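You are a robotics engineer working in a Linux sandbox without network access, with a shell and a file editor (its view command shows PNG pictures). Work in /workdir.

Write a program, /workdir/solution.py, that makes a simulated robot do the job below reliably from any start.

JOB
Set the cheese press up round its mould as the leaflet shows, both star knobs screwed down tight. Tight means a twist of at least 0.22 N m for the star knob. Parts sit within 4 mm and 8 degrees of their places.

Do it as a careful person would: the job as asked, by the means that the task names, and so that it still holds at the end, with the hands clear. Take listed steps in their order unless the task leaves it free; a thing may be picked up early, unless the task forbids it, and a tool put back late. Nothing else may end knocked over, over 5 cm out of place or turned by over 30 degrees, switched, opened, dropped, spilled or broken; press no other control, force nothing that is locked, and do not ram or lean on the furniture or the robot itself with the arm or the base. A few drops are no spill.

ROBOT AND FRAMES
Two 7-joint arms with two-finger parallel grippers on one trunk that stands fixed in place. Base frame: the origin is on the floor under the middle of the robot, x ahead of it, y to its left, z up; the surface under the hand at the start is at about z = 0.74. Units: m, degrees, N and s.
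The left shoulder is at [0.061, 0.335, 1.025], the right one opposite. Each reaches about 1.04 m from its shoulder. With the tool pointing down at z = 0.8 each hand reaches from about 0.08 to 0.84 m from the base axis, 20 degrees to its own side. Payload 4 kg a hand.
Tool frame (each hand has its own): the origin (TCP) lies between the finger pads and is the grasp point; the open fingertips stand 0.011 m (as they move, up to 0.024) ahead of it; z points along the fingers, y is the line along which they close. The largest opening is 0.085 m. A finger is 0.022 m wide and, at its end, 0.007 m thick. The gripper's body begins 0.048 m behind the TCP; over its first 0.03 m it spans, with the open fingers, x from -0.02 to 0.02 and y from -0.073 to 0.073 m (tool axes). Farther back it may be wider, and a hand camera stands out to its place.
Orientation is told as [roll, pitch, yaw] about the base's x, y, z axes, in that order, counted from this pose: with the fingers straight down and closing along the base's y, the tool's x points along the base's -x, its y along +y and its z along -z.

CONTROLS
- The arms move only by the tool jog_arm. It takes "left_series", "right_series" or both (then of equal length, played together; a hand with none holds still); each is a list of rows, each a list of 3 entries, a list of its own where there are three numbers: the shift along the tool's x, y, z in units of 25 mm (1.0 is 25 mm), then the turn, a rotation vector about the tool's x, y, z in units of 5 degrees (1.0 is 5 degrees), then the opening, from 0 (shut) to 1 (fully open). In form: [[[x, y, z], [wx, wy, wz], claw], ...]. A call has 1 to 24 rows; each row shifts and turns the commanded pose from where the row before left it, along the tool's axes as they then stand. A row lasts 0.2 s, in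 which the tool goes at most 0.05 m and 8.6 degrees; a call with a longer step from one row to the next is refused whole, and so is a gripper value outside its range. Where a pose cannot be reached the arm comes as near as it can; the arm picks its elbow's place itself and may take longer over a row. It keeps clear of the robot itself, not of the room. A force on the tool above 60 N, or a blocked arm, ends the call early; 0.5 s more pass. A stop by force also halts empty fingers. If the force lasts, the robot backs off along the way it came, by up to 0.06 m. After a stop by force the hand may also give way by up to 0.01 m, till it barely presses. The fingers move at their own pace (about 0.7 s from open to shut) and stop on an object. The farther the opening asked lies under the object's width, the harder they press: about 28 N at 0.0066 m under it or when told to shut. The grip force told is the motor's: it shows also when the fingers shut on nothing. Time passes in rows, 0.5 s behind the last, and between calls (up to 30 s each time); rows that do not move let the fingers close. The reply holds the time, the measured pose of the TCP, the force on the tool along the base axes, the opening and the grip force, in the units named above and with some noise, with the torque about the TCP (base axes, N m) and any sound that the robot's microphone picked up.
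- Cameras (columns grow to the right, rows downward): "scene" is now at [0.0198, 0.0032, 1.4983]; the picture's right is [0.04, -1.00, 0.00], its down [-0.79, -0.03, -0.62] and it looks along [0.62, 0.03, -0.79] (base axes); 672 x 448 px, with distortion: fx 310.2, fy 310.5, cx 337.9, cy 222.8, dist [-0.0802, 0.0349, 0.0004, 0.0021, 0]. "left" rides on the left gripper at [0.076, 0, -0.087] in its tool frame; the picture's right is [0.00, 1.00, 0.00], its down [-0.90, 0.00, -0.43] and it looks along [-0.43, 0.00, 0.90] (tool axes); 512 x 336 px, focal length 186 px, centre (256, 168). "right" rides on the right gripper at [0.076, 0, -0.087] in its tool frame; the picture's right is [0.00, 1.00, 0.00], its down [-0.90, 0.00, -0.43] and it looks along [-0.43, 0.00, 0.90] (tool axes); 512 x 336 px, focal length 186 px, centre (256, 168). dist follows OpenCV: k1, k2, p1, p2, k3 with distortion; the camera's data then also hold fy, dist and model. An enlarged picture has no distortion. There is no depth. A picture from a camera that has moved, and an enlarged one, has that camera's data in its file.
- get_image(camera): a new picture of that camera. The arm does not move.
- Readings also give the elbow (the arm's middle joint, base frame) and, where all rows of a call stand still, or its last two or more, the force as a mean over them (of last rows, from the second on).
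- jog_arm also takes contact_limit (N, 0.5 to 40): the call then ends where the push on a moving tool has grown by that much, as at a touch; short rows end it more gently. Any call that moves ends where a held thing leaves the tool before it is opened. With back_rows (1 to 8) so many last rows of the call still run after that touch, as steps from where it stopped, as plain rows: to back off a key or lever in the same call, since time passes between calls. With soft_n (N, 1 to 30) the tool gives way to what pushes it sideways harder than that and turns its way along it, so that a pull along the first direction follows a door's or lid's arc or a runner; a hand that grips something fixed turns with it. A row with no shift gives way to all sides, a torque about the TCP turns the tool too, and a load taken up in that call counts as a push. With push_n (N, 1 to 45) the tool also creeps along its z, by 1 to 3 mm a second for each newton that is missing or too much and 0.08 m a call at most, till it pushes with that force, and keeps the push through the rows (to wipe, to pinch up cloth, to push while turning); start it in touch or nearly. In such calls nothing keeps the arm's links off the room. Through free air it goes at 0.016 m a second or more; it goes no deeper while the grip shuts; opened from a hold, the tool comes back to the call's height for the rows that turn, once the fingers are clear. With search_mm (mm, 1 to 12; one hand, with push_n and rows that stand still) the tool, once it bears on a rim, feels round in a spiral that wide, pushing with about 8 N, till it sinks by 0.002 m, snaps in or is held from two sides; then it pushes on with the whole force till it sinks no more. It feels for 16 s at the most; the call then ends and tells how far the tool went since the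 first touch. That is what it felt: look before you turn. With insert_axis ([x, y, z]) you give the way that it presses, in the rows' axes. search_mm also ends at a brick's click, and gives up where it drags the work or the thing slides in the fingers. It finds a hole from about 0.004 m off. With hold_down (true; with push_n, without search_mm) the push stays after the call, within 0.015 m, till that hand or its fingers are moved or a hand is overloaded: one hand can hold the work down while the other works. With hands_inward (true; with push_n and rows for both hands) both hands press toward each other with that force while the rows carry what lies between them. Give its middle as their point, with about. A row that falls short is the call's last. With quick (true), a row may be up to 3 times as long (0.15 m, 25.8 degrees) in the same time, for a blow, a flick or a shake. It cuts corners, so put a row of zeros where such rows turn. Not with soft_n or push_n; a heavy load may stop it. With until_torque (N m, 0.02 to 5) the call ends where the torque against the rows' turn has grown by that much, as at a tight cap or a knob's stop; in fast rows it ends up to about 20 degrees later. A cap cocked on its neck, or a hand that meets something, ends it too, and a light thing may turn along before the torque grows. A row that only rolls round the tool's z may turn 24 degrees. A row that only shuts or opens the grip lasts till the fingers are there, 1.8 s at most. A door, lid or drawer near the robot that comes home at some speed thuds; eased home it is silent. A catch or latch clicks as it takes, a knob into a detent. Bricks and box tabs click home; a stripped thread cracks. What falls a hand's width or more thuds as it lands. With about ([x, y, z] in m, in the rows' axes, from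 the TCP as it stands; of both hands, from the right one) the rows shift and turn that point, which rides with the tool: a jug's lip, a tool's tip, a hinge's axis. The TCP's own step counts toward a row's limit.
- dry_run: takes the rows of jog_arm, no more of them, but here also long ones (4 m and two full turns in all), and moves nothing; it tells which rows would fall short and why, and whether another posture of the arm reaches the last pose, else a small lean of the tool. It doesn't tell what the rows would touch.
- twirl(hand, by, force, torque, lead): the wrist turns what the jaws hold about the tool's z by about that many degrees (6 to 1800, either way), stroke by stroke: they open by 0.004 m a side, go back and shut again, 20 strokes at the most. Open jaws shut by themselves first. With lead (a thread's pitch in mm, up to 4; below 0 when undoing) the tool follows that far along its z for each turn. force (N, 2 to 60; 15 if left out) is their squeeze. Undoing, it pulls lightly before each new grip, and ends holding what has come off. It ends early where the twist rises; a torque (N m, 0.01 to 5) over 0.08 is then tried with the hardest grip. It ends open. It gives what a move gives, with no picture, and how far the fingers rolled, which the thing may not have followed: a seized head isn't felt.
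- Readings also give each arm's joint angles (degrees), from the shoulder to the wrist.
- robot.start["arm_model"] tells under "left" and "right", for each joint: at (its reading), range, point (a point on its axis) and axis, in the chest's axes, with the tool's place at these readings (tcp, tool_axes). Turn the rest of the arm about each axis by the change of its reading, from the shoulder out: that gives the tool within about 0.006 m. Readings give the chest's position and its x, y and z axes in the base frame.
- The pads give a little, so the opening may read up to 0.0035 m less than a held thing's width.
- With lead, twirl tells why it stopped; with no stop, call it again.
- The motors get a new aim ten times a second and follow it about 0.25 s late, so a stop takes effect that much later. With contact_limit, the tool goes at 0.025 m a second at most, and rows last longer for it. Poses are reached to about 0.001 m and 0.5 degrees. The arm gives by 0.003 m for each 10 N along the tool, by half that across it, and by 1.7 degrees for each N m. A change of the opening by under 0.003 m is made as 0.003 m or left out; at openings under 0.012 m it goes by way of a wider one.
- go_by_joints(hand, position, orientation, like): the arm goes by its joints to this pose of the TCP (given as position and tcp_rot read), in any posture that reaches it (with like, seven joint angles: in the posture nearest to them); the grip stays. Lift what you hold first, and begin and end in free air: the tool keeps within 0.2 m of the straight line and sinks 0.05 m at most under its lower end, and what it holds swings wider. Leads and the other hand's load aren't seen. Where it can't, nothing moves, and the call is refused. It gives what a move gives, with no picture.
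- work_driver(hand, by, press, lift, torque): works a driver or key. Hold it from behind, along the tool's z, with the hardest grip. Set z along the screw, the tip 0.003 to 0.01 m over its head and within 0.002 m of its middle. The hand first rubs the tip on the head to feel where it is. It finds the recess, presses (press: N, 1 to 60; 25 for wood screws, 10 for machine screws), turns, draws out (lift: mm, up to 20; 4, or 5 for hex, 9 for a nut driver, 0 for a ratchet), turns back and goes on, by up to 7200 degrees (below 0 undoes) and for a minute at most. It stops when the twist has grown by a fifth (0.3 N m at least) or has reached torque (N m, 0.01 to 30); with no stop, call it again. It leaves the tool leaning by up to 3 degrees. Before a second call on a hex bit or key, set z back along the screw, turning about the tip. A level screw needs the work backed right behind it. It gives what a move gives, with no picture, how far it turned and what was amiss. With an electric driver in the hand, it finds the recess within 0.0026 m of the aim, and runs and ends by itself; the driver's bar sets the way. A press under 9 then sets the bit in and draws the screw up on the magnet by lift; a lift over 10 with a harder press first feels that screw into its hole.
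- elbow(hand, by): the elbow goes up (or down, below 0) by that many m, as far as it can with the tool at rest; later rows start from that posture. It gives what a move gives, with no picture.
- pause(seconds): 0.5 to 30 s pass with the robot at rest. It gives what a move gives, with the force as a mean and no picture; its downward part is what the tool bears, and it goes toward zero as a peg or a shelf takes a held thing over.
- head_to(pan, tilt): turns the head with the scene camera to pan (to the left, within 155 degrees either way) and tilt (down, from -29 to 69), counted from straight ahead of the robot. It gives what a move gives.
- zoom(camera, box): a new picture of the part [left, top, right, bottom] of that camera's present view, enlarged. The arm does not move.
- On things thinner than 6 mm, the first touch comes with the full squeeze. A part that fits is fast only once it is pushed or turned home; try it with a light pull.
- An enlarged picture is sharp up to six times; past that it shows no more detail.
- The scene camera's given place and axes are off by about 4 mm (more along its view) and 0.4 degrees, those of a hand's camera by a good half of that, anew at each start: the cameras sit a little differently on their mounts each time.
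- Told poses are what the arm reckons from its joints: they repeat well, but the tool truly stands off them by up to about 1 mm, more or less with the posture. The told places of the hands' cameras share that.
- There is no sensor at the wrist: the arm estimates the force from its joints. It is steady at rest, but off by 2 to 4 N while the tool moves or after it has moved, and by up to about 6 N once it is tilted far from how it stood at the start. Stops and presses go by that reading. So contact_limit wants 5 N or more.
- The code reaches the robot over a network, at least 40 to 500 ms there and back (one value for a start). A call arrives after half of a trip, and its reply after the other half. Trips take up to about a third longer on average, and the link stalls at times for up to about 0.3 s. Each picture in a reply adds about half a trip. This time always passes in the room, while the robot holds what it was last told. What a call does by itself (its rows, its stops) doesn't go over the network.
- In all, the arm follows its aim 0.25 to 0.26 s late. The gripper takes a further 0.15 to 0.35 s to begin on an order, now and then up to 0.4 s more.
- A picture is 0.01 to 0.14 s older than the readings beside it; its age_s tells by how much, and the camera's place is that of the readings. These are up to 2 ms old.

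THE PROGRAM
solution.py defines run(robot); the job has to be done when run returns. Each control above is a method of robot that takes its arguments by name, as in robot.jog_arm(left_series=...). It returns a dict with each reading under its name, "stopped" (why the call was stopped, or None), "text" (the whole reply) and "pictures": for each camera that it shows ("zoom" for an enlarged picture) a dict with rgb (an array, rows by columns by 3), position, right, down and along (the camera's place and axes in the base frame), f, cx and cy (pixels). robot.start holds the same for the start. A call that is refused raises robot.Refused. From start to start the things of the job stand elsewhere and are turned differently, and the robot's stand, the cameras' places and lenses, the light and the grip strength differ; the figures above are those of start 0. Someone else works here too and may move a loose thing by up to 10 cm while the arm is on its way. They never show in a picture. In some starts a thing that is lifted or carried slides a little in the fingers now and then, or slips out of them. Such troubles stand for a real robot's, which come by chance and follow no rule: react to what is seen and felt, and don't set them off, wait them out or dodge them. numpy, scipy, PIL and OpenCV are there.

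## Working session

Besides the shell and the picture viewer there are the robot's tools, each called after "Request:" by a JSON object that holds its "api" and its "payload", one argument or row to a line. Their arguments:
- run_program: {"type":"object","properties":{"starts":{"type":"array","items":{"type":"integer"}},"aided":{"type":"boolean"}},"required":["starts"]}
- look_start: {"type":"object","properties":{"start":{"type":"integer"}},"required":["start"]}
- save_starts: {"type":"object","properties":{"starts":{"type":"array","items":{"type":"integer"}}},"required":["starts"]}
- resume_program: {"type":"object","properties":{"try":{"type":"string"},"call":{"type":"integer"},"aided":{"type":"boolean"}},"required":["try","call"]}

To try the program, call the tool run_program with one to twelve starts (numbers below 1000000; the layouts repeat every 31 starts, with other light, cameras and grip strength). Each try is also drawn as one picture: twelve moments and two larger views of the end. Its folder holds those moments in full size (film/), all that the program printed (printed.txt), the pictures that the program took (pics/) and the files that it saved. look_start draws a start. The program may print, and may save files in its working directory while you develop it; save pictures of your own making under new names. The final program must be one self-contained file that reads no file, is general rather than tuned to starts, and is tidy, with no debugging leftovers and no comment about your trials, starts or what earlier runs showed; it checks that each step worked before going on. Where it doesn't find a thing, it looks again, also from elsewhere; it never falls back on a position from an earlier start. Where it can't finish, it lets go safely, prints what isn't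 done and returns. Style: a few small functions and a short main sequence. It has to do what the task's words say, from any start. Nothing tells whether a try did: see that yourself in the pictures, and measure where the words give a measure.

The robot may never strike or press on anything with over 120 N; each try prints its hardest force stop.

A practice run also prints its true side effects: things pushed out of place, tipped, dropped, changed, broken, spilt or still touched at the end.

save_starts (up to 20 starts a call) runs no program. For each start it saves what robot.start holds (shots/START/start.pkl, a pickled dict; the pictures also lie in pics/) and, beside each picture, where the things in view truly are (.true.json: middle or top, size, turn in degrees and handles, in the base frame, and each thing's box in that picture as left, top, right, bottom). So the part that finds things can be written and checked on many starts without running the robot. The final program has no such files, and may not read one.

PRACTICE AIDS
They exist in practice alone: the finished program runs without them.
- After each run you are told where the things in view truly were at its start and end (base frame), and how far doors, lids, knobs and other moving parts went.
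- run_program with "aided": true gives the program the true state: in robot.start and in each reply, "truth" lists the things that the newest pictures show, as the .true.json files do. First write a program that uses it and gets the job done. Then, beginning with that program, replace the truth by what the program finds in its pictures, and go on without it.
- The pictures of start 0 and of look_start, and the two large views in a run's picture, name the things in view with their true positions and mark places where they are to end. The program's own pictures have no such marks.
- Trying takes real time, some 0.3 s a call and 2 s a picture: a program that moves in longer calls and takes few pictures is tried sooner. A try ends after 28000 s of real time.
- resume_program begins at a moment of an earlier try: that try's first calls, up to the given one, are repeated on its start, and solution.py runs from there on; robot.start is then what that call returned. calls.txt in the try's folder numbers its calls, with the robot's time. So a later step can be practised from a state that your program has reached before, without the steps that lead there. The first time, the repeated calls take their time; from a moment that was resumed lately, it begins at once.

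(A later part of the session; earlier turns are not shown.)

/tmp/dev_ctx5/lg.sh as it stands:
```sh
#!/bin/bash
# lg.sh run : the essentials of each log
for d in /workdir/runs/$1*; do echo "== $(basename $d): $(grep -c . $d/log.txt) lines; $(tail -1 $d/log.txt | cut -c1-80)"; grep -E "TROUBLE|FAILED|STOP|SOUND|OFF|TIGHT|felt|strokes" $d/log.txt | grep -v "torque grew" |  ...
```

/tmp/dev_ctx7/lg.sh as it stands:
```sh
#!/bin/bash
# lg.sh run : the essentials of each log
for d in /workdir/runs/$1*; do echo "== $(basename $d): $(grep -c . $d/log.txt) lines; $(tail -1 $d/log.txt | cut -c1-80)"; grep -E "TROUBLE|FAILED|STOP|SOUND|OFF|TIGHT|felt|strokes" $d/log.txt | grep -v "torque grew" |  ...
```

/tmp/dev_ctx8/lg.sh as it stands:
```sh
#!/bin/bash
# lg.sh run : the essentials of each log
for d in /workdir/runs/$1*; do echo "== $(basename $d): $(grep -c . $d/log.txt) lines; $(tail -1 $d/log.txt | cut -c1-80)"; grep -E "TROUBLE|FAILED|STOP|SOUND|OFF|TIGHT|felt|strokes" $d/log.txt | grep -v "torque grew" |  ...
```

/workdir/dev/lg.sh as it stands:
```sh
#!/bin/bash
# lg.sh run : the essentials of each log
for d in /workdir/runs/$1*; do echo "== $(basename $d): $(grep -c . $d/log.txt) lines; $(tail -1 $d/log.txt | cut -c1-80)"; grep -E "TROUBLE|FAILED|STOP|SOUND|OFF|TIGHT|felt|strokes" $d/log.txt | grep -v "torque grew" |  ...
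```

Request:
{"api": "run_program", "payload": {
  "starts": [124,125,126,127,128,129,130,131,132,133,134,135]
}}

```text
start 124: the program ran to its end; ended at 2212 s after 888 calls; force stops 0; side effects: none; picture: runs/031_start124/film.png
truly, at the start (base frame, m): cheese press base middle [0.635, -0.01, 0.834], turned -90.0 degrees; whey tray middle [0.466, 0.377, 0.76], turned -50.0 degrees; filled cheese mould middle [0.68, -0.195, 0.775], turned -90.0 degrees; blue follower disc middle [0.698, -0.375, 0.766], turned -165.0 degrees; pusher block middle [0.777, 0.307, 0.757], turned -40.0 degrees; pale pressure bar middle [0.533, -0.01, 0.765], turned -90.0 degrees; red gauge pin middle [0.59, -0.2, 0.782], turned -90.0 degrees; spring cup middle [0.481, 0.211, 0.755], turned -147.0 degrees; steel spring middle [0.598, 0.289, 0.765], turned 6.0 degrees; spring cup middle [0.471, -0.164, 0.755], turned 101.0 degrees; steel spring middle [0.629, -0.386, 0.765], turned -93.0 degrees; dark top bar middle [0.43, -0.087, 0.752], turned -95.0 degrees; star knob middle [0.575, 0.132, 0.759], turned 117.0 degrees; star knob middle [0.533, -0.411, 0.751], turned 110.0 degrees; grey parts board middle [0.595, -0.01, 0.752], turned -90.0 degrees
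truly, at the end (base frame, m): cheese press base middle [0.622, -0.011, 0.834], turned -99.0 degrees; whey tray middle [0.623, -0.011, 0.781], turned 64.0 degrees; filled cheese mould middle [0.623, -0.012, 0.799], turned 96.0 degrees; blue follower disc middle [0.622, -0.011, 0.82], turned -29.0 degrees; pusher block middle [0.622, -0.011, 0.829], turned -99.0 degrees; pale pressure bar middle [0.622, -0.01, 0.853], turned -99.0 degrees; red gauge pin middle [0.622, -0.009, 0.881], turned 62.0 degrees; spring cup middle [0.635, 0.071, 0.865], turned 74.0 degrees; steel spring middle [0.635, 0.071, 0.879], turned 3.0 degrees; spring cup middle [0.61, -0.091, 0.865], turned -158.0 degrees; steel spring middle [0.609, -0.091, 0.879], turned -20.0 degrees; dark top bar middle [0.622, -0.01, 0.9], turned 81.0 degrees; star knob middle [0.636, 0.07, 0.915], turned -42.0 degrees; star knob middle [0.609, -0.092, 0.915], turned 149.0 degrees
Trying again: the knob is not where it was.
Trying again: the knob is not where it was.
Trying again: the knob is not where it was.
The press is set up and both knobs are tight.
real 4625.711429834366 cpu 515.986791393

start 125: the program ran to its end; ended at 1781 s after 796 calls; force stops 0; side effects: none; picture: runs/031_start125/film.png
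truly, at the start (base frame, m): cheese press base middle [0.599, -0.056, 0.834], turned 95.0 degrees; whey tray middle [0.615, 0.142, 0.76], turned -90.0 degrees; filled cheese mould middle [0.626, -0.228, 0.775], turned -90.0 degrees; blue follower disc middle [0.601, -0.441, 0.764], turned 100.0 degrees; pusher block middle [0.715, 0.217, 0.757], turned 54.0 degrees; pale pressure bar middle [0.478, -0.043, 0.765], turned -90.0 degrees; red gauge pin middle [0.536, -0.233, 0.782], turned -90.0 degrees; spring cup middle [0.611, 0.341, 0.755], turned -80.0 degrees; steel spring middle [0.462, 0.308, 0.765], turned -4.0 degrees; spring cup middle [0.402, -0.278, 0.755], turned 40.0 degrees; steel spring middle [0.672, -0.369, 0.765], turned 129.0 degrees; dark top bar middle [0.422, 0.041, 0.762], turned -91.0 degrees; star knob middle [0.514, 0.256, 0.759], turned 116.0 degrees; star knob middle [0.459, -0.311, 0.759], turned -176.0 degrees; grey parts board middle [0.54, -0.043, 0.752], turned -90.0 degrees; cheese press leaflet middle [0.821, -0.058, 0.873], turned -88.0 degrees
truly, at the end (base frame, m): cheese press base middle [0.592, -0.053, 0.834], turned 92.0 degrees; whey tray middle [0.591, -0.053, 0.781], turned -132.0 degrees; filled cheese mould middle [0.591, -0.053, 0.799], turned -42.0 degrees; blue follower disc middle [0.591, -0.053, 0.82], turned 19.0 degrees; pusher block middle [0.592, -0.052, 0.829], turned 27.0 degrees; pale pressure bar middle [0.593, -0.053, 0.853], turned -87.0 degrees; red gauge pin middle [0.592, -0.053, 0.881], turned -87.0 degrees; spring cup middle [0.588, 0.029, 0.865], turned -13.0 degrees; steel spring middle [0.588, 0.029, 0.879], turned 110.0 degrees; spring cup middle [0.595, -0.134, 0.865], turned -170.0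 degrees; steel spring middle [0.595, -0.134, 0.879], turned -143.0 degrees; dark top bar middle [0.592, -0.052, 0.9], turned -88.0 degrees; star knob middle [0.589, 0.029, 0.915], turned -141.0 degrees; star knob middle [0.596, -0.135, 0.915], turned -36.0 degrees
Trying again: the follower is not where it was expected.
Trying again: the knob is not where it was.
The press is set up and both knobs are tight.
real 4193.333554506302 cpu 480.974494427

start 126: the program ran to its end; ended at 2006 s after 769 calls; force stops 0; side effects: none; picture: runs/031_start126/film.png
truly, at the start (base frame, m): cheese press base middle [0.619, -0.031, 0.834], turned -92.0 degrees; whey tray middle [0.659, 0.153, 0.76], turned -92.0 degrees; filled cheese mould middle [0.679, -0.186, 0.775], turned -93.0 degrees; blue follower disc middle [0.622, -0.296, 0.766], turned -116.0 degrees; pusher block middle [0.793, 0.233, 0.757], turned 137.0 degrees; pale pressure bar middle [0.517, -0.028, 0.765], turned -92.0 degrees; red gauge pin middle [0.568, -0.219, 0.782], turned -92.0 degrees; spring cup middle [0.432, -0.161, 0.755], turned 30.0 degrees; steel spring middle [0.58, 0.171, 0.765], turned -79.0 degrees; spring cup middle [0.594, -0.183, 0.755], turned 166.0 degrees; steel spring middle [0.519, -0.336, 0.765], turned -75.0 degrees; dark top bar middle [0.42, 0.054, 0.751], turned 88.0 degrees; star knob middle [0.583, 0.32, 0.759], turned -84.0 degrees; star knob middle [0.527, -0.396, 0.759], turned 32.0 degrees; grey parts board middle [0.579, -0.03, 0.752], turned -92.0 degrees; cheese press leaflet middle [0.858, -0.058, 0.873], turned -89.0 degrees
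truly, at the end (base frame, m): cheese press base middle [0.624, -0.041, 0.834], turned -103.0 degrees; whey tray middle [0.625, -0.041, 0.781], turned -45.0 degrees; filled cheese mould middle [0.625, -0.041, 0.799], turned 124.0 degrees; blue follower disc middle [0.626, -0.042, 0.82], turned 79.0 degrees; pusher block middle [0.626, -0.042, 0.829], turned 84.0 degrees; pale pressure bar middle [0.624, -0.04, 0.853], turned -103.0 degrees; red gauge pin middle [0.623, -0.041, 0.881], turned -119.0 degrees; spring cup middle [0.642, 0.04, 0.865], turned -163.0 degrees; steel spring middle [0.642, 0.04, 0.879], turned -146.0 degrees; spring cup middle [0.606, -0.12, 0.865], turned 17.0 degrees; steel spring middle [0.606, -0.12, 0.879], turned -73.0 degrees; dark top bar middle [0.624, -0.04, 0.9], turned -103.0 degrees; star knob middle [0.643, 0.039, 0.915], turned -35.0 degrees; star knob middle [0.606, -0.12, 0.915], turned 60.0 degrees
Trying again: the spring does not sit right.
Trying again: the base is not where it was.
The press is set up and both knobs are tight.
real 4224.082211494446 cpu 450.249860622

start 127: the program ran to its end; ended at 2118 s after 784 calls; force stops 0; side effects: none; picture: runs/031_start127/film.png
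truly, at the start (base frame, m): cheese press base middle [0.567, 0.049, 0.834], turned -89.0 degrees; whey tray middle [0.404, 0.287, 0.76], turned -91.0 degrees; filled cheese mould middle [0.722, -0.245, 0.765], turned -127.0 degrees; blue follower disc middle [0.58, -0.232, 0.766], turned -13.0 degrees; pusher block middle [0.64, 0.431, 0.767], turned -59.0 degrees; pale pressure bar middle [0.465, 0.047, 0.765], turned -89.0 degrees; red gauge pin middle [0.524, -0.142, 0.782], turned -89.0 degrees; spring cup middle [0.429, 0.42, 0.755], turned -97.0 degrees; steel spring middle [0.475, 0.396, 0.765], turned 5.0 degrees; spring cup middle [0.464, -0.16, 0.755], turned 15.0 degrees; steel spring middle [0.584, -0.373, 0.751], turned -175.0 degrees; dark top bar middle [0.382, -0.049, 0.756], turned -85.0 degrees; star knob middle [0.569, 0.424, 0.759], turned -59.0 degrees; star knob middle [0.519, -0.333, 0.759], turned 55.0 degrees; grey parts board middle [0.527, 0.048, 0.752], turned -89.0 degrees
truly, at the end (base frame, m): cheese press base middle [0.561, 0.048, 0.834], turned -91.0 degrees; whey tray middle [0.56, 0.049, 0.781], turned -109.0 degrees; filled cheese mould middle [0.56, 0.049, 0.799], turned -103.0 degrees; blue follower disc middle [0.56, 0.05, 0.82], turned -149.0 degrees; pusher block middle [0.56, 0.049, 0.829], turned 74.0 degrees; pale pressure bar middle [0.56, 0.048, 0.853], turned -91.0 degrees; red gauge pin middle [0.561, 0.048, 0.881], turned -131.0 degrees; spring cup middle [0.562, 0.13, 0.865], turned -163.0 degrees; steel spring middle [0.562, 0.131, 0.879], turned -15.0 degrees; spring cup middle [0.559, -0.034, 0.865], turned -61.0 degrees; steel spring middle [0.559, -0.033, 0.879], turned -72.0 degrees; dark top bar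 middle [0.56, 0.049, 0.9], turned 89.0 degrees; star knob middle [0.563, 0.13, 0.915], turned -68.0 degrees; star knob middle [0.559, -0.034, 0.915], turned 14.0 degrees
Trying again: the fingers missed the spring cup.
The press is set up and both knobs are tight.
real 4557.276704788208 cpu 481.803860355

start 128: the program ran to its end; ended at 2081 s after 800 calls; force stops 0; side effects: none; picture: runs/031_start128/film.png
truly, at the start (base frame, m): cheese press base middle [0.679, 0.054, 0.834], turned -90.0 degrees; whey tray middle [0.681, 0.251, 0.76], turned 20.0 degrees; filled cheese mould middle [0.723, -0.132, 0.775], turned -90.0 degrees; blue follower disc middle [0.507, -0.27, 0.766], turned -4.0 degrees; pusher block middle [0.801, 0.35, 0.764], turned 9.0 degrees; pale pressure bar middle [0.577, 0.054, 0.765], turned -90.0 degrees; red gauge pin middle [0.633, -0.136, 0.782], turned -90.0 degrees; spring cup middle [0.486, 0.249, 0.753], turned -54.0 degrees; steel spring middle [0.573, 0.273, 0.765], turned -15.0 degrees; spring cup middle [0.594, -0.124, 0.755], turned 36.0 degrees; steel spring middle [0.543, -0.201, 0.765], turned 27.0 degrees; dark top bar middle [0.524, 0.055, 0.764], turned -90.0 degrees; star knob middle [0.48, 0.298, 0.751], turned 86.0 degrees; star knob middle [0.588, -0.314, 0.759], turned 143.0 degrees; grey parts board middle [0.639, 0.054, 0.752], turned -90.0 degrees
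truly, at the end (base frame, m): cheese press base middle [0.679, 0.041, 0.834], turned -101.0 degrees; whey tray middle [0.678, 0.04, 0.781], turned 37.0 degrees; filled cheese mould middle [0.677, 0.04, 0.799], turned -16.0 degrees; blue follower disc middle [0.677, 0.04, 0.82], turned -75.0 degrees; pusher block middle [0.677, 0.039, 0.829], turned 28.0 degrees; pale pressure bar middle [0.678, 0.041, 0.853], turned -101.0 degrees; red gauge pin middle [0.678, 0.041, 0.881], turned -6.0 degrees; spring cup middle [0.694, 0.122, 0.865], turned 92.0 degrees; steel spring middle [0.693, 0.121, 0.879], turned 95.0 degrees; spring cup middle [0.663, -0.039, 0.865], turned 138.0 degrees; steel spring middle [0.663, -0.039, 0.879], turned 109.0 degrees; dark top bar middle [0.679, 0.041, 0.9], turned -101.0 degrees; star knob middle [0.694, 0.121, 0.915], turned -31.0 degrees; star knob middle [0.663, -0.04, 0.915], turned 139.0 degrees
The press is set up and both knobs are tight.
real 4534.435708761215 cpu 435.720228049

start 129: the program ran to its end; ended at 2503 s after 1040 calls; force stops 0; side effects: none; picture: runs/031_start129/film.png
truly, at the start (base frame, m): cheese press base middle [0.735, 0.07, 0.834], turned -90.0 degrees; whey tray middle [0.77, 0.255, 0.76], turned -90.0 degrees; filled cheese mould middle [0.78, -0.115, 0.775], turned -90.0 degrees; blue follower disc middle [0.712, -0.24, 0.766], turned -10.0 degrees; pusher block middle [0.771, 0.423, 0.767], turned 141.0 degrees; pale pressure bar middle [0.633, 0.069, 0.765], turned -90.0 degrees; red gauge pin middle [0.69, -0.121, 0.782], turned -90.0 degrees; spring cup middle [0.687, 0.301, 0.755], turned -64.0 degrees; steel spring middle [0.661, 0.405, 0.765], turned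 -17.0 degrees; spring cup middle [0.653, -0.134, 0.755], turned 47.0 degrees; steel spring middle [0.785, -0.282, 0.765], turned -103.0 degrees; dark top bar middle [0.58, 0.069, 0.764], turned -90.0 degrees; star knob middle [0.582, 0.33, 0.759], turned -131.0 degrees; star knob middle [0.688, -0.331, 0.751], turned 128.0 degrees; grey parts board middle [0.695, 0.069, 0.752], turned -90.0 degrees
truly, at the end (base frame, m): cheese press base middle [0.732, 0.06, 0.834], turned -109.0 degrees; whey tray middle [0.732, 0.059, 0.781], turned -102.0 degrees; filled cheese mould middle [0.732, 0.059, 0.799], turned -79.0 degrees; blue follower disc middle [0.732, 0.058, 0.82], turned 42.0 degrees; pusher block middle [0.732, 0.058, 0.829], turned 139.0 degrees; pale pressure bar middle [0.732, 0.06, 0.853], turned -109.0 degrees; red gauge pin middle [0.731, 0.06, 0.881], turned 178.0 degrees; spring cup middle [0.759, 0.138, 0.865], turned 25.0 degrees; steel spring middle [0.758, 0.137, 0.879], turned -95.0 degrees; spring cup middle [0.706, -0.017, 0.865], turned -12.0 degrees; steel spring middle [0.706, -0.018, 0.879], turned -42.0 degrees; dark top bar middle [0.733, 0.06, 0.9], turned -109.0 degrees; star knob middle [0.759, 0.138, 0.915], turned 128.0 degrees; star knob middle [0.705, -0.018, 0.915], turned 104.0 degrees
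Trying again: the follower slipped out.
Trying again: the knob slipped out.
Trying again: the base is not where it was.
Trying again: the knob is not where it was.
The press is set up and both knobs are tight.
real 5405.006314754486 cpu 650.675437137

start 130: the program ran to its end; ended at 2265 s after 893 calls; force stops 0; side effects: none; picture: runs/031_start130/film.png
truly, at the start (base frame, m): cheese press base middle [0.687, -0.048, 0.834], turned 87.0 degrees; whey tray middle [0.67, 0.125, 0.76], turned -90.0 degrees; filled cheese mould middle [0.76, -0.366, 0.772], turned 165.0 degrees; blue follower disc middle [0.514, -0.447, 0.766], turned 61.0 degrees; pusher block middle [0.788, 0.196, 0.757], turned -41.0 degrees; pale pressure bar middle [0.533, -0.06, 0.765], turned -90.0 degrees; red gauge pin middle [0.59, -0.25, 0.782], turned -90.0 degrees; spring cup middle [0.439, 0.166, 0.752], turned 102.0 degrees; steel spring middle [0.57, 0.137, 0.765], turned -111.0 degrees; spring cup middle [0.439, -0.272, 0.752], turned -129.0 degrees; steel spring middle [0.601, -0.315, 0.765], turned 18.0 degrees; dark top bar middle [0.423, -0.001, 0.746], turned -89.0 degrees; star knob middle [0.492, 0.2, 0.759], turned 22.0 degrees; star knob middle [0.68, -0.297, 0.759], turned 87.0 degrees; grey parts board middle [0.595, -0.06, 0.752], turned -90.0 degrees
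truly, at the end (base frame, m): cheese press base middle [0.687, -0.049, 0.834], turned 84.0 degrees; whey tray middle [0.686, -0.049, 0.781], turned -14.0 degrees; filled cheese mould middle [0.686, -0.05, 0.799], turned -175.0 degrees; blue follower disc middle [0.686, -0.05, 0.82], turned 161.0 degrees; pusher block middle [0.685, -0.05, 0.829], turned -47.0 degrees; pale pressure bar middle [0.687, -0.048, 0.853], turned -96.0 degrees; red gauge pin middle [0.687, -0.048, 0.881], turned -13.0 degrees; spring cup middle [0.695, 0.033, 0.865], turned -119.0 degrees; steel spring middle [0.695, 0.033, 0.879], turned 168.0 degrees; spring cup middle [0.678, -0.13, 0.865], turned -26.0 degrees; steel spring middle [0.677, -0.13, 0.879], turned 178.0 degrees; dark top bar middle [0.687, -0.048, 0.9], turned -96.0 degrees; star knob middle [0.696, 0.033, 0.915], turned -74.0 degrees; star knob middle [0.678, -0.13, 0.915], turned 40.0 degrees
Trying again: the tray is no longer there.
Trying again: the spring slipped out.
The press is set up and both knobs are tight.
real 4965.287018299103 cpu 523.754886175

start 131: the program ran to its end; ended at 1903 s after 767 calls; force stops 0; side effects: none; picture: runs/031_start131/film.png
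truly, at the start (base frame, m): cheese press base middle [0.585, -0.01, 0.834], turned -90.0 degrees; whey tray middle [0.62, 0.175, 0.76], turned -90.0 degrees; filled cheese mould middle [0.622, -0.185, 0.775], turned 88.0 degrees; blue follower disc middle [0.483, -0.412, 0.763], turned 92.0 degrees; pusher block middle [0.656, 0.32, 0.767], turned 28.0 degrees; pale pressure bar middle [0.483, -0.01, 0.765], turned -90.0 degrees; red gauge pin middle [0.54, -0.2, 0.782], turned -90.0 degrees; spring cup middle [0.416, 0.362, 0.755], turned -92.0 degrees; steel spring middle [0.523, 0.216, 0.765], turned 170.0 degrees; spring cup middle [0.54, -0.161, 0.755], turned 130.0 degrees; steel spring middle [0.588, -0.367, 0.765], turned 47.0 degrees; dark top bar middle [0.404, -0.116, 0.756], turned 110.0 degrees; star knob middle [0.581, 0.37, 0.759], turned -56.0 degrees; star knob middle [0.424, -0.288, 0.759], turned 77.0 degrees; grey parts board middle [0.545, -0.01, 0.752], turned -90.0 degrees
truly, at the end (base frame, m): cheese press base middle [0.567, -0.007, 0.834], turned -95.0 degrees; whey tray middle [0.567, -0.007, 0.781], turned -112.0 degrees; filled cheese mould middle [0.566, -0.007, 0.799], turned -86.0 degrees; blue follower disc middle [0.566, -0.007, 0.82], turned -134.0 degrees; pusher block middle [0.566, -0.007, 0.829], turned -126.0 degrees; pale pressure bar middle [0.567, -0.007, 0.853], turned -95.0 degrees; red gauge pin middle [0.568, -0.007, 0.881], turned 73.0 degrees; spring cup middle [0.574, 0.074, 0.865], turned 101.0 degrees; steel spring middle [0.573, 0.074, 0.879], turned -101.0 degrees; spring cup middle [0.56, -0.089, 0.865], turned -48.0 degrees; steel spring middle [0.561, -0.088, 0.879], turned 162.0 degrees; dark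 top bar middle [0.567, -0.007, 0.9], turned 85.0 degrees; star knob middle [0.575, 0.074, 0.915], turned -26.0 degrees; star knob middle [0.56, -0.089, 0.915], turned -178.0 degrees
Trying again: the spring cup is no longer there.
Trying again: the knob slipped out.
The press is set up and both knobs are tight.
real 4178.97323513031 cpu 470.496912892

start 132: the program ran to its end; ended at 2133 s after 826 calls; force stops 0; side effects: none; picture: runs/031_start132/film.png
truly, at the start (base frame, m): cheese press base middle [0.627, 0.031, 0.834], turned -88.0 degrees; whey tray middle [0.579, 0.363, 0.76], turned 176.0 degrees; filled cheese mould middle [0.677, -0.152, 0.775], turned -88.0 degrees; blue follower disc middle [0.577, -0.351, 0.766], turned 37.0 degrees; pusher block middle [0.788, 0.296, 0.757], turned 88.0 degrees; pale pressure bar middle [0.525, 0.028, 0.765], turned -88.0 degrees; red gauge pin middle [0.587, -0.16, 0.782], turned -88.0 degrees; spring cup middle [0.495, 0.299, 0.755], turned -1.0 degrees; steel spring middle [0.483, -0.003, 0.765], turned 124.0 degrees; spring cup middle [0.545, -0.135, 0.755], turned -148.0 degrees; steel spring middle [0.731, -0.3, 0.765], turned 76.0 degrees; dark top bar middle [0.416, -0.066, 0.746], turned -86.0 degrees; star knob middle [0.553, 0.225, 0.759], turned -157.0 degrees; star knob middle [0.578, -0.26, 0.759], turned -179.0 degrees; grey parts board middle [0.587, 0.03, 0.752], turned -88.0 degrees; cheese press leaflet middle [0.869, -0.041, 0.873], turned -89.0 degrees
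truly, at the end (base frame, m): cheese press base middle [0.626, 0.033, 0.834], turned -90.0 degrees; whey tray middle [0.625, 0.033, 0.781], turned 130.0 degrees; filled cheese mould middle [0.626, 0.033, 0.799], turned -43.0 degrees; blue follower disc middle [0.627, 0.033, 0.82], turned 158.0 degrees; pusher block middle [0.627, 0.032, 0.829], turned 77.0 degrees; pale pressure bar middle [0.626, 0.033, 0.853], turned -90.0 degrees; red gauge pin middle [0.626, 0.033, 0.881], turned 5.0 degrees; spring cup middle [0.625, 0.115, 0.865], turned -93.0 degrees; steel spring middle [0.625, 0.115, 0.879], turned 107.0 degrees; spring cup middle [0.626, -0.049, 0.865], turned 6.0 degrees; steel spring middle [0.625, -0.049, 0.879], turned -136.0 degrees; dark top bar middle [0.625, 0.034, 0.9], turned 90.0 degrees; star knob middle [0.626, 0.115, 0.915], turned -65.0 degrees; star knob middle [0.625, -0.049, 0.915], turned -95.0 degrees
Trying again: the mould is not where it was expected.
Trying again: the spring slipped out.
The press is set up and both knobs are tight.
real 4463.670332431793 cpu 531.893589105

start 133: the program ran to its end; ended at 2179 s after 904 calls; force stops 0; side effects: none; picture: runs/031_start133/film.png
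truly, at the start (base frame, m): cheese press base middle [0.652, 0.051, 0.834], turned 94.0 degrees; whey tray middle [0.658, 0.233, 0.76], turned -89.0 degrees; filled cheese mould middle [0.78, -0.24, 0.765], turned -10.0 degrees; blue follower disc middle [0.543, -0.322, 0.766], turned 113.0 degrees; pusher block middle [0.783, 0.378, 0.757], turned -33.0 degrees; pale pressure bar middle [0.547, 0.116, 0.763], turned -90.0 degrees; red gauge pin middle [0.584, -0.143, 0.782], turned -89.0 degrees; spring cup middle [0.502, -0.089, 0.755], turned 167.0 degrees; steel spring middle [0.607, 0.426, 0.765], turned -42.0 degrees; spring cup middle [0.449, -0.205, 0.755], turned 92.0 degrees; steel spring middle [0.573, -0.229, 0.765], turned -53.0 degrees; dark top bar middle [0.427, -0.04, 0.752], turned 91.0 degrees; star knob middle [0.56, 0.337, 0.759], turned 141.0 degrees; star knob middle [0.624, -0.353, 0.751], turned -30.0 degrees; grey parts board middle [0.586, 0.047, 0.752], turned -89.0 degrees
truly, at the end (base frame, m): cheese press base middle [0.626, 0.044, 0.834], turned 77.0 degrees; whey tray middle [0.625, 0.044, 0.781], turned -45.0 degrees; filled cheese mould middle [0.625, 0.044, 0.799], turned 21.0 degrees; blue follower disc middle [0.625, 0.044, 0.82], turned -146.0 degrees; pusher block middle [0.625, 0.044, 0.829], turned -96.0 degrees; pale pressure bar middle [0.625, 0.044, 0.853], turned -103.0 degrees; red gauge pin middle [0.625, 0.044, 0.881], turned -148.0 degrees; spring cup middle [0.643, 0.124, 0.865], turned -112.0 degrees; steel spring middle [0.643, 0.124, 0.879], turned -118.0 degrees; spring cup middle [0.607, -0.036, 0.865], turned -102.0 degrees; steel spring middle [0.607, -0.035, 0.879], turned 59.0 degrees; dark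 top bar middle [0.626, 0.045, 0.9], turned -103.0 degrees; star knob middle [0.644, 0.124, 0.915], turned -47.0 degrees; star knob middle [0.608, -0.036, 0.915], turned -40.0 degrees
Trying again: the mould is not where it was expected.
Trying again: the pale bar has shifted in the fingers.
Trying again: the left arm was stopped on its way.
Trying again: the base is not where it was.
Trying again: the base is not where it was.
The press is set up and both knobs are tight.
real 4593.678909301758 cpu 556.404811313

start 134: the program ran to its end; ended at 1780 s after 752 calls; force stops 0; side effects: none; picture: runs/031_start134/film.png
truly, at the start (base frame, m): cheese press base middle [0.585, -0.11, 0.834], turned -90.0 degrees; whey tray middle [0.62, 0.075, 0.76], turned -90.0 degrees; filled cheese mould middle [0.63, -0.295, 0.775], turned -90.0 degrees; blue follower disc middle [0.601, -0.399, 0.766], turned -26.0 degrees; pusher block middle [0.644, 0.269, 0.767], turned -75.0 degrees; pale pressure bar middle [0.483, -0.11, 0.765], turned -90.0 degrees; red gauge pin middle [0.54, -0.3, 0.782], turned -90.0 degrees; spring cup middle [0.541, -0.259, 0.755], turned 173.0 degrees; steel spring middle [0.489, 0.12, 0.765], turned 50.0 degrees; spring cup middle [0.407, -0.26, 0.755], turned 15.0 degrees; steel spring middle [0.64, -0.478, 0.765], turned 56.0 degrees; dark top bar middle [0.43, -0.11, 0.764], turned -90.0 degrees; star knob middle [0.423, 0.129, 0.759], turned -174.0 degrees; star knob middle [0.549, -0.48, 0.759], turned 46.0 degrees; grey parts board middle [0.545, -0.11, 0.752], turned -90.0 degrees
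truly, at the end (base frame, m): cheese press base middle [0.594, -0.127, 0.834], turned -109.0 degrees; whey tray middle [0.593, -0.127, 0.781], turned -54.0 degrees; filled cheese mould middle [0.593, -0.128, 0.799], turned -53.0 degrees; blue follower disc middle [0.593, -0.128, 0.82], turned 99.0 degrees; pusher block middle [0.594, -0.129, 0.829], turned -85.0 degrees; pale pressure bar middle [0.594, -0.128, 0.853], turned -109.0 degrees; red gauge pin middle [0.594, -0.127, 0.881], turned 77.0 degrees; spring cup middle [0.62, -0.049, 0.865], turned 174.0 degrees; steel spring middle [0.62, -0.049, 0.879], turned 166.0 degrees; spring cup middle [0.568, -0.205, 0.865], turned -95.0 degrees; steel spring middle [0.568, -0.204, 0.879], turned 147.0 degrees; dark top bar middle [0.594, -0.128, 0.9], turned -109.0 degrees; star knob middle [0.621, -0.05, 0.915], turned 95.0 degrees; star knob middle [0.567, -0.205, 0.915], turned 49.0 degrees
Trying again: the tray is no longer there.
The press is set up and both knobs are tight.
real 4170.234034776688 cpu 465.091540789

start 135: the program ran to its end; ended at 2637 s after 979 calls; force stops 0; side effects: none; picture: runs/031_start135/film.png
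truly, at the start (base frame, m): cheese press base middle [0.735, 0.09, 0.834], turned -90.0 degrees; whey tray middle [0.77, 0.275, 0.76], turned -90.0 degrees; filled cheese mould middle [0.804, -0.11, 0.775], turned -67.0 degrees; blue follower disc middle [0.601, -0.219, 0.766], turned 23.0 degrees; pusher block middle [0.879, 0.389, 0.757], turned 39.0 degrees; pale pressure bar middle [0.633, 0.09, 0.765], turned -90.0 degrees; red gauge pin middle [0.69, -0.1, 0.782], turned -90.0 degrees; spring cup middle [0.537, 0.285, 0.751], turned 142.0 degrees; steel spring middle [0.663, 0.275, 0.765], turned 71.0 degrees; spring cup middle [0.537, -0.141, 0.751], turned -51.0 degrees; steel spring middle [0.583, -0.142, 0.765], turned -137.0 degrees; dark top bar middle [0.51, 0.121, 0.746], turned -86.0 degrees; star knob middle [0.691, 0.45, 0.759], turned 14.0 degrees; star knob middle [0.757, -0.298, 0.759], turned -48.0 degrees; grey parts board middle [0.695, 0.09, 0.752], turned -90.0 degrees
truly, at the end (base frame, m): cheese press base middle [0.719, 0.067, 0.834], turned -100.0 degrees; whey tray middle [0.719, 0.066, 0.781], turned -86.0 degrees; filled cheese mould middle [0.718, 0.067, 0.799], turned -46.0 degrees; blue follower disc middle [0.719, 0.068, 0.82], turned 105.0 degrees; pusher block middle [0.719, 0.067, 0.829], turned 15.0 degrees; pale pressure bar middle [0.72, 0.067, 0.853], turned -100.0 degrees; red gauge pin middle [0.719, 0.067, 0.881], turned -145.0 degrees; spring cup middle [0.733, 0.148, 0.865], turned -131.0 degrees; steel spring middle [0.732, 0.147, 0.879], turned 48.0 degrees; spring cup middle [0.705, -0.014, 0.865], turned 170.0 degrees; steel spring middle [0.706, -0.014, 0.879], turned -10.0 degrees; dark top bar middle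 [0.719, 0.067, 0.9], turned -100.0 degrees; star knob middle [0.734, 0.147, 0.915], turned -121.0 degrees; star knob middle [0.705, -0.014, 0.915], turned -76.0 degrees
Trying again: the base is not where it was.
The press is set up and both knobs are tight.
real 5501.774702072144 cpu 524.394661581
```

```bash
cd /workdir; cp solution.py /tmp/sol_031.py; dev/lg.sh 031 | grep -v "strokes" | cut -c1-150
```

```text
== 031_start124: 460 lines; [2211 r4625 c516]     resync [ 1.    1.7   1.2   0.09  0.05 -0.1 ]
125 STOP left  row 9 : contact [588.1 20.9 805.7] [ 0.6 -0.7 0.7]
1557 TIGHT 0 56.46
1754 TIGHT 1 170.99
1790 TROUBLE the knob is not where it was
1907 TROUBLE the knob is not where it was
2011 TROUBLE the knob is not where it was
2149 TIGHT 0 -1.20
2202 TIGHT 1 0.59
== 031_start125: 436 lines; [1773 r4187 c481] DONE
79 OFF left [ 3.25 2.29 -1.13 0.45 0.03 0.2 ] [ 5.1 50.9 -27.7 70.1 24. 64.7 25.5] []
209 TROUBLE the follower is not where it was expected
1474 TROUBLE the knob is not where it was
1567 TIGHT 0 0.08
1726 TIGHT 1 170.96
1773 TIGHT 2 -0.80
== 031_start126: 403 lines; [1996 r4218 c450] DONE
684 STOP left  row 10 : contact [634.4 45.3 951.5] [-2.3 -0.6 0.9]
717 TROUBLE the spring does not sit right
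1627 TROUBLE the base is not where it was
1764 TIGHT 0 17.08
1954 TIGHT 1 170.17
1996 TIGHT 2 0.28
== 031_start127: 415 lines; [2107 r4550 c482] DONE
271 STOP right  row 20 : contact [567.4 48.8 844.1] [-0.9 -0.3 -0.2]
475 TROUBLE the fingers missed the spring cup
1852 TIGHT 0 57.77
2049 TIGHT 1 171.30
2107 TIGHT 2 -0.05
== 031_start128: 446 lines; [2080 r4534 c436]     resync [-1.7   1.1   0.6   0.09 -0.05  0.  ]
143 OFF left [ 1.97 1.75 2.36 -0.14 -0.06 -0.21] [-33.9 6.7 -2.7 102.9 -2.3 68.9 99.6] []
151 OFF right [ 0.6 -0.73 -4.15 -0.4 0.59 -0.35] [ -2.9 47.3 -32.2 77.2 31.1 50.3 63.3] []
346 STOP left  row 9 : contact [671.2 48.9 875.4] [0.9 1. 2.3]
359 STOP left  row 9 : contact [670.2 47.3 875.9] [-0.5 2.1 2.5]
364 STOP left  row 2 : it sank and bears again, or is held from two sides; the commanded [668.7 48.7 851.9] [1.1 1.6 1.7]
364 felt [-1.36 0.83 -0.38 0.2 -0.31 -0.17] [1.1 1.6 1.7] [0.02 0.37 0.06]
1795 TIGHT 0 89.06
1998 TIGHT 1 171.58
2013 OFF right [-2.08 0.38 -3.07 -0.54 0.39 0.19] [ 15.2 46.2 -17.7 52.2 13. 83.8 88.8] []
2069 TIGHT 2 1.28
== 031_start129: 586 lines; [2492 r5398 c650] DONE
28 OFF left [ 1.97 0.95 -2.96 0.1 0.35 0.42] [ -1.7 42. -38.8 65.3 28.1 67.9 64.2] []
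240 SOUND ['heard: thud']
240 STOP right  row 11 : the held thing left the tool; the commanded pose is now the mea [ 711.2 -204.8 988.6] [0.1 0.6 0.2]
240 TROUBLE the follower slipped out
950 STOP left  row 20 : contact [738. 71. 927.7] [-1. 1.5 2. ]
967 felt [-0.02 -0.64 3.73 -0.41 -1.06 0.88] [1.1 5. 6. ] [ 0.07 0.04 -0.29]
969 OFF left [-2.6 -4.32 -5.43 -0.33 -0.33 -0.12] [ 8.7 61.8 4.7 28.8 -37.7 86.8 -92.9] []
1117 SOUND ['heard: thud']
1117 STOP right  row 12 : the held thing left the tool; the commanded pose is now the mea [ 700.1 -176.7 917. ] [ 2. 0.4 -0.9]
1117 TROUBLE the knob slipped out
1291 TROUBLE the base is not where it was
1469 OFF left [ 2.35 1.44 3.34 0.13 -0.56 0.21] [ 43.9 65.1 58.7 37.5 -19.1 82. -73.3] []
1476 OFF left [ 0.47 -2.81 2.36 -0.6 -0.16 0.09] [ -4. 62.1 -18.6 33.2 -17.2 83.9 87.9] []
1487 OFF left [-0.26 3.04 -1.94 -0.17 0.3 0.29] [ 44.2 65.7 60.9 38.1 -21.9 82.3 -72. ] []
2143 TIGHT 0 94.93
2146 TROUBLE the knob is not where it was
2257 TIGHT 0 1.81
2446 TIGHT 1 171.52
2492 TIGHT 2 -0.06
== 031_start130: 488 lines; [2256 r4959 c524] DONE
108 TROUBLE the tray is no longer there
542 STOP right  row 20 : contact [686.6 -53.1 910.8] [0.5 2. 0.9]
548 STOP right  row 2 : it sank and bears again, or is held from two sides; the commande [686.8 -51.6 874.9] [-1.3 0.3 0.4]
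548 felt [ 0.75 1.43 0.16 0.04 0.21 -0.53] [-1.3 0.3 0.4] [-0.11 -0.2 -0.09]
779 STOP left  row 6 : the held thing left the tool; the commanded pose is now the measu [588.1 121.8 878.3] [-2.9 2.7 1.4]
779 TROUBLE the spring slipped out
1091 OFF left [ 3.25 -1.12 -2.85 -0.3 -0.22 0.18] [ 43.1 42.2 0.7 101.1 -1. 36.4 -42. ] []
1093 OFF left [-2.4 1.47 -6.8 0.5 0. 0. ] [ 43.7 37.4 1.2 99.8 -0.7 42.8 -42.5] []
2025 TIGHT 0 72.68
2039 OFF left [-2.67 -2.42 1.95 0.02 -0.44 -0.57] [ 27.2 39. 4.6 63.2 5.2 70.7 -37.1] []
2214 TIGHT 1 171.98
2256 TIGHT 2 0.29
== 031_start131: 403 lines; [1902 r4178 c470]     resync [ 1.6  -0.8   1.7  -0.01 -0.22  0.3 ]
532 TROUBLE the spring cup is no longer there
639 STOP right  row 22 : contact [584.6 -83.1 899.9] [0.6 2.7 0.7]
649 STOP right  row 2 : it sank and bears again, or is held from two sides; the commande [584.1 -84.5 883. ] [-0.7 -0.4 2.2]
649 felt [-0.59 -1.5 -5.29 0.66 -0.6 -0.03] [-0.7 -0.4 2.2] [-0.34 0.12 -0.02]
985 SOUND ['heard: thud']
985 STOP left  row 13 : the held thing left the tool; the commanded pose is now the meas [587.2 158.4 945.5] [-0.5 0.4 -2.8]
985 TROUBLE the knob slipped out
1679 TIGHT 0 54.26
1852 TIGHT 1 170.60
1893 TIGHT 2 0.26
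== 031_start132: 444 lines; [2123 r4457 c532] DONE
159 TROUBLE the mould is not where it was expected
769 OFF left [-3.3 -1.3 -0.4 0.24 -0.21 0.3 ] [-27. 7.2 25. 98.7 -3.2 74.5 112.3] []
808 STOP right  row 7 : the held thing left the tool; the commanded pose is now the meas [ 714.8 -257.6 875.7] [-0.2 -0.6 1. ]
808 TROUBLE the spring slipped out
1188 OFF left [ 0.95 -1.82 3.01 -0.12 -0.08 0. ] [12.6 39.4 0.9 91.9 -0.9 48.6 88.7] []
1901 TIGHT 0 53.86
2078 TIGHT 1 170.60
2123 TIGHT 2 -0.06
== 031_start133: 493 lines; [2170 r4588 c556] DONE
28 OFF left [ 3.29 1.79 -3.11 0.26 0.35 0.29] [ -0.9 36. -41.2 77.7 27.7 62. 56.5] []
148 TROUBLE the mould is not where it was expected
321 STOP right  row 10 : contact [649.3 52.7 865.4] [-0.2 1.6 0.2]
463 TROUBLE the pale bar has shifted in the fingers
536 STOP left  row 10 : contact [647.2 114.5 946.4] [ 0.2 -2.1 -0.3]
551 STOP left  row 20 : contact [647.7 115.7 911.5] [ 0.2 -1.5 0. ]
557 STOP left  row 2 : it sank and bears again, or is held from two sides; the commanded [646.9 115.9 874.2] [-0.6 -1.9 2.2]
557 felt [-0.41 0.68 0.09 -1.02 -0.84 0.23] [-0.6 -1.9 2.2] [ 0.15 -0.11 -0.07]
594 OFF right [ 0.2 0.29 -4.59 -0.47 0.39 -0. ] [ 21.9 39.8 -11. 90.4 9.3 51.3 23.6] []
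670 OFF left [ 2.73 1.12 2.75 0.24 -0.55 0.22] [ 7.1 36.3 -19.2 81.3 16.3 49.3 89.5] []
679 OFF left [-3.78 -1.47 -7.07 0.29 1.26 -0.4 ] [ 28.6 46.1 22.1 61.1 -16.8 73.9 -64.2] []
679 TROUBLE the left arm was stopped on its way
1791 TIGHT 0 73.58
1957 OFF left [-0.97 -4.72 -0.01 -0.22 -0.02 0.3 ] [ 10.5 49.2 -20.5 53.8 15.4 79.1 84.7] []
1960 TROUBLE the base is not where it was
1964 OFF left [ 1.04 4.14 -0.3 0.13 0.13 -0.29] [ 10.5 48.6 -20.6 51.1 15.3 82.5 85.6] []
1973 TROUBLE the base is not where it was
2117 TIGHT 0 0.80
2125 OFF right [ 3.1 -1.8 0.7 0.14 0.04 0.6 ] [-34.1 8.2 16.8 96.9 -2.5 75.3 111.9] []
2162 OFF left [-1.31 -3.52 0.21 -0.26 0.15 0.2 ] [ 24.9 47.8 14.3 54.2 -11.1 79.1 -74.1] []
2170 OFF left [ 0.45 4.25 -0.6 0.15 -0.08 -0. ] [ 24.3 46.5 14.7 47.6 -10.7 86.9 -74.5] []
2170 TIGHT 1 -0.10
== 031_start134: 402 lines; [1779 r4169 c465]     resync [ 1.4  -0.8   0.1   0.12 -0.19  0.2 ]
117 TROUBLE the tray is no longer there
1267 OFF right [-1.48 3. 1.55 0.21 0.07 0.32] [ 36.3 42.1 11.8 64.9 -8.5 73.8 -70.1] []
1278 OFF right [ 1.15 -4.46 -1.36 -0.56 -0.21 -0.19] [ 18.5 44.5 -24.4 64.4 18.1 74.7 68.7] []
1578 TIGHT 0 68.97
1741 TIGHT 1 171.09
1772 TIGHT 2 -0.28
== 031_start135: 525 lines; [2626 r5494 c524] DONE
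512 STOP left  row 21 : contact [735.2 117. 911.3] [-0.1 -2.1 1.2]
520 STOP left  row 2 : it sank and bears again, or is held from two sides; the commanded [733.9 115.5 875.7] [ 0.7 -1. 3. ]
520 felt [-0.64 -1.95 0.55 2.85 -0.37 0.02] [ 0.7 -1. 3. ] [ 0.18 -0.11 -0.17]
687 STOP right  row 19 : contact [735.6 2.8 910.5] [-0.1 -2.8 1.3]
706 OFF right [ -1.4 -3.3 -28.4 0.82 -0.06 -1.29] [ 17.5 57.4 8. 53.8 -43.4 58.2 -100.3] []
706 felt [-1.29 -3.97 -6.77 0.81 0.03 -1.16] [-2.4 1.1 5.1] [ 0.19 -0.09 0.27]
712 OFF right [ 2.28 -5.86 -4.52 -0.41 0.03 0.54] [ 17.3 55.4 9.2 49.4 -41.6 64.1 -103.9] []
781 TROUBLE the base is not where it was
1540 OFF left [-1.37 3.96 0.03 0.43 0.36 -0.08] [ 31.6 50.3 22.6 53.5 -0.7 63.9 -48.2] []
1657 OFF left [-0.45 3.47 0.33 -0.08 0.15 0.01] [ -0.9 50.4 -18.6 54.2 -3.1 62.9 51.9] []
1743 OFF left [-0.75 3.88 0.1 0.06 0.27 -0.03] [ 32.5 49.1 24.4 57.1 -2.4 61.6 -47.1] []
1746 OFF left [ 0.2 -3.6 0.3 -0.27 -0.27 -0.05] [ 32.8 49. 24.4 57.3 -2.4 61.2 -47.4] []
1780 OFF left [-0.79 1.84 3.95 0.04 0.17 0. ] [-46.2 7.8 -0.7 97.1 -0.6 75.1 104.7] []
2104 OFF right [-3.17 1.96 -0.51 -0.02 -0.05 0.02] [ 40.6 52. 17.4 49.5 3.8 65.7 -52.7] []
2320 TIGHT 0 81.15
2567 TIGHT 1 171.40
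2626 TIGHT 2 0.27
```

View /workdir/runs/031_start134/film.png

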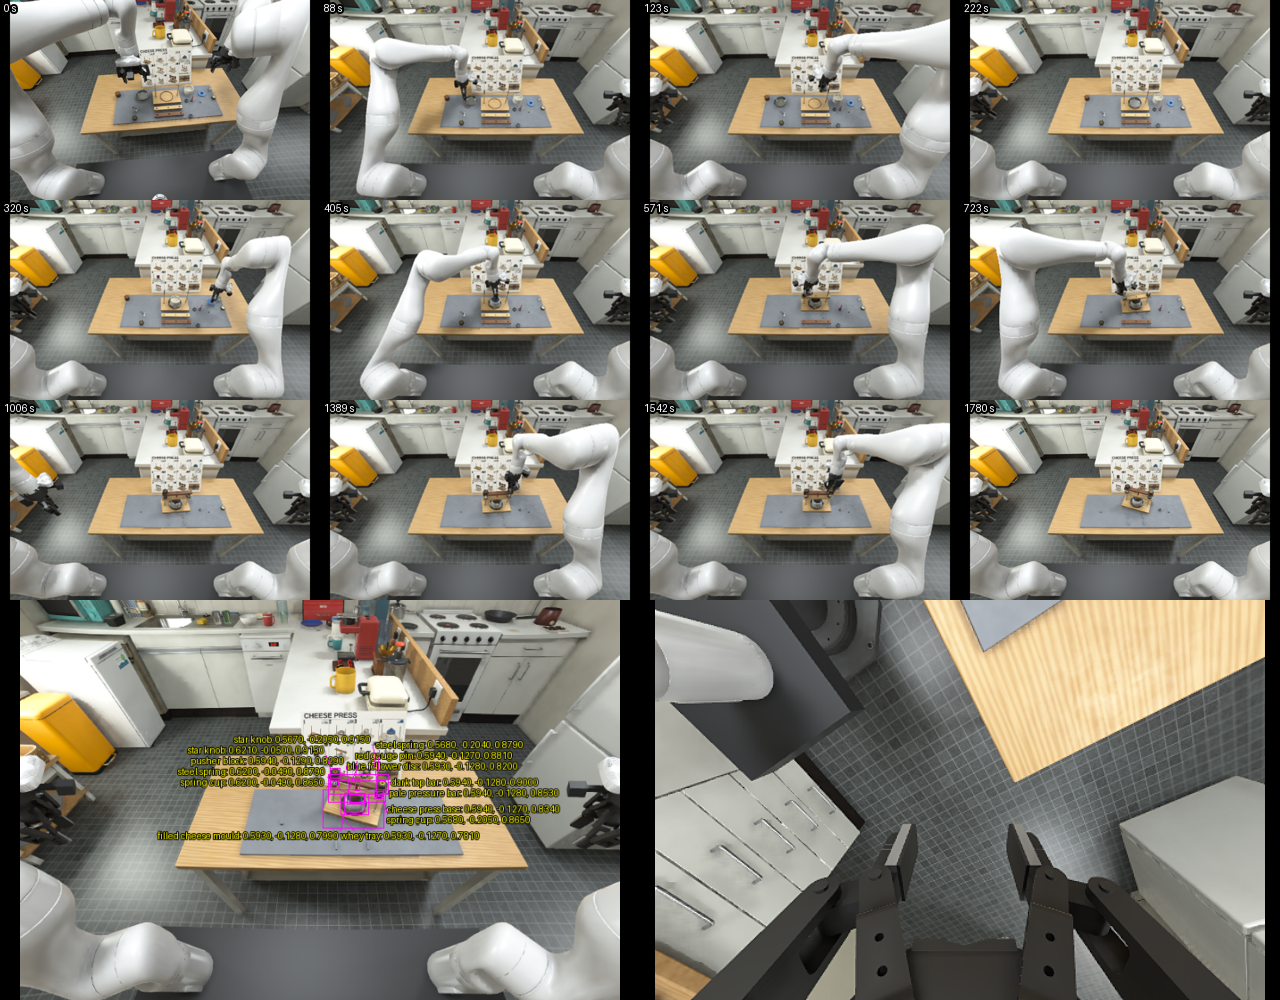

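```bash
cd /workdir; cat dev/kl.sh; dev/kl.sh 031_start134 2>&1 | cut -c1-170 | tail -62
```

```text
#!/bin/bash
# kl.sh RUNDIR : condensed knob log
grep -E "turned|  base|  knob|TIGHT|TROUBLE|strokes" /workdir/runs/$1/log.txt | awk '/strokes/{f=1} f' | python3 -c "
import sys,re
out=[];cur=''
for l in sys.stdin:
    l=l.strip(); t=l.split()[0][1:]; r=l.split('] ',1)[1].strip()
    n=re.findall(r'-?\d+\.?\d*',r)
    if r.startswith('turned'): cur=f't{t} turn {float(n[0]):.0f}'+('S' if 'True' in r else '')+f' d({float(n[1]):.0f},{float(n[2]):.0f}) M{n[7]} o{n[8]}'
    elif r.startswith('base'): cur+=f' |b {n[0]} ({float(n[1]):.0f},{float(n[2]):.0f}) {float(n[6]):.1f}'
    elif r.startswith('knob'): out.append(cur+f' |went {float(n[1]):.0f} z{n[-1]} e{float(n[-2]):.1f}'); cur=''
    else: out.append(r[:60]); cur=''
keep=[i for i,o in enumerate(out) if 'TIGHT' in o or 'TROUBLE' in o or 'strokes' in o or 'S d' in o]
show=sorted({j for i in keep for j in range(max(i-${2:-2},0),i+1)})
for j in show: print(out[j])
"
strokes 2.97 right 0.00 141.45 210
t1269 turn 210 d(1,-1) M-0.11 o32.80 |b 0.81 (1,-4) -0.7 |went 212 z156.69 e0.6
t1283 turn 39 d(-0,1) M-0.10 o33.50 |b 0.67 (-0,-1) 0.1 |went 40 z156.55 e1.2
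strokes 2.97 right 0.00 112.08 210
t1542 turn 14 d(-0,0) M0.03 o32.80 |b 0.60 (-0,0) 0.1 |went 14 z156.38 e0.6
t1551 turn 14 d(-0,0) M0.03 o32.80 |b 0.63 (0,0) -0.0 |went 14 z156.33 e0.8
t1560 turn 8S d(-0,1) M-0.04 o32.80 |b 0.48 (7,-0) -3.3 |went 5 z156.31 e0.6
t1571 turn 13 d(-0,1) M0.53 o33.10 |b 0.48 (13,-1) -9.6 |went 0 z156.31 e0.6
TIGHT 0 68.97
strokes 2.97 right 0.00 137.12 210
t1697 turn 13 d(0,1) M0.15 o32.40 |b 0.58 (-0,0) 0.1 |went 13 z156.03 e0.7
t1708 turn 14 d(0,1) M0.16 o32.40 |b 0.60 (1,-0) -0.2 |went 13 z155.98 e0.7
t1717 turn 11S d(2,-1) M-0.07 o32.40 |b 0.72 (1,-1) -1.0 |went 7 z155.95 e0.7
t1726 turn 1S d(1,-2) M-0.29 o32.40 |b 0.70 (-2,-1) -2.2 |went -2 z155.96 e0.6
t1735 turn 2S d(-0,1) M-0.14 o32.40 |b 0.74 (-0,-1) -0.7 |went 2 z155.96 e0.7
TIGHT 1 171.09
strokes 2.97 right 0.00 124.48 210
 |b 0.69 (1,-1) -0.1 |went -1 z156.32 e0.8
t1756 turn 3S d(-0,1) M-0.07 o32.40 |b 0.72 (-0,0) -0.2 |went -0 z156.32 e0.8
t1765 turn 2S d(-2,1) M-0.05 o32.80 |b 0.66 (-1,1) -1.3 |went 0 z156.32 e0.8
TIGHT 2 -0.28
```

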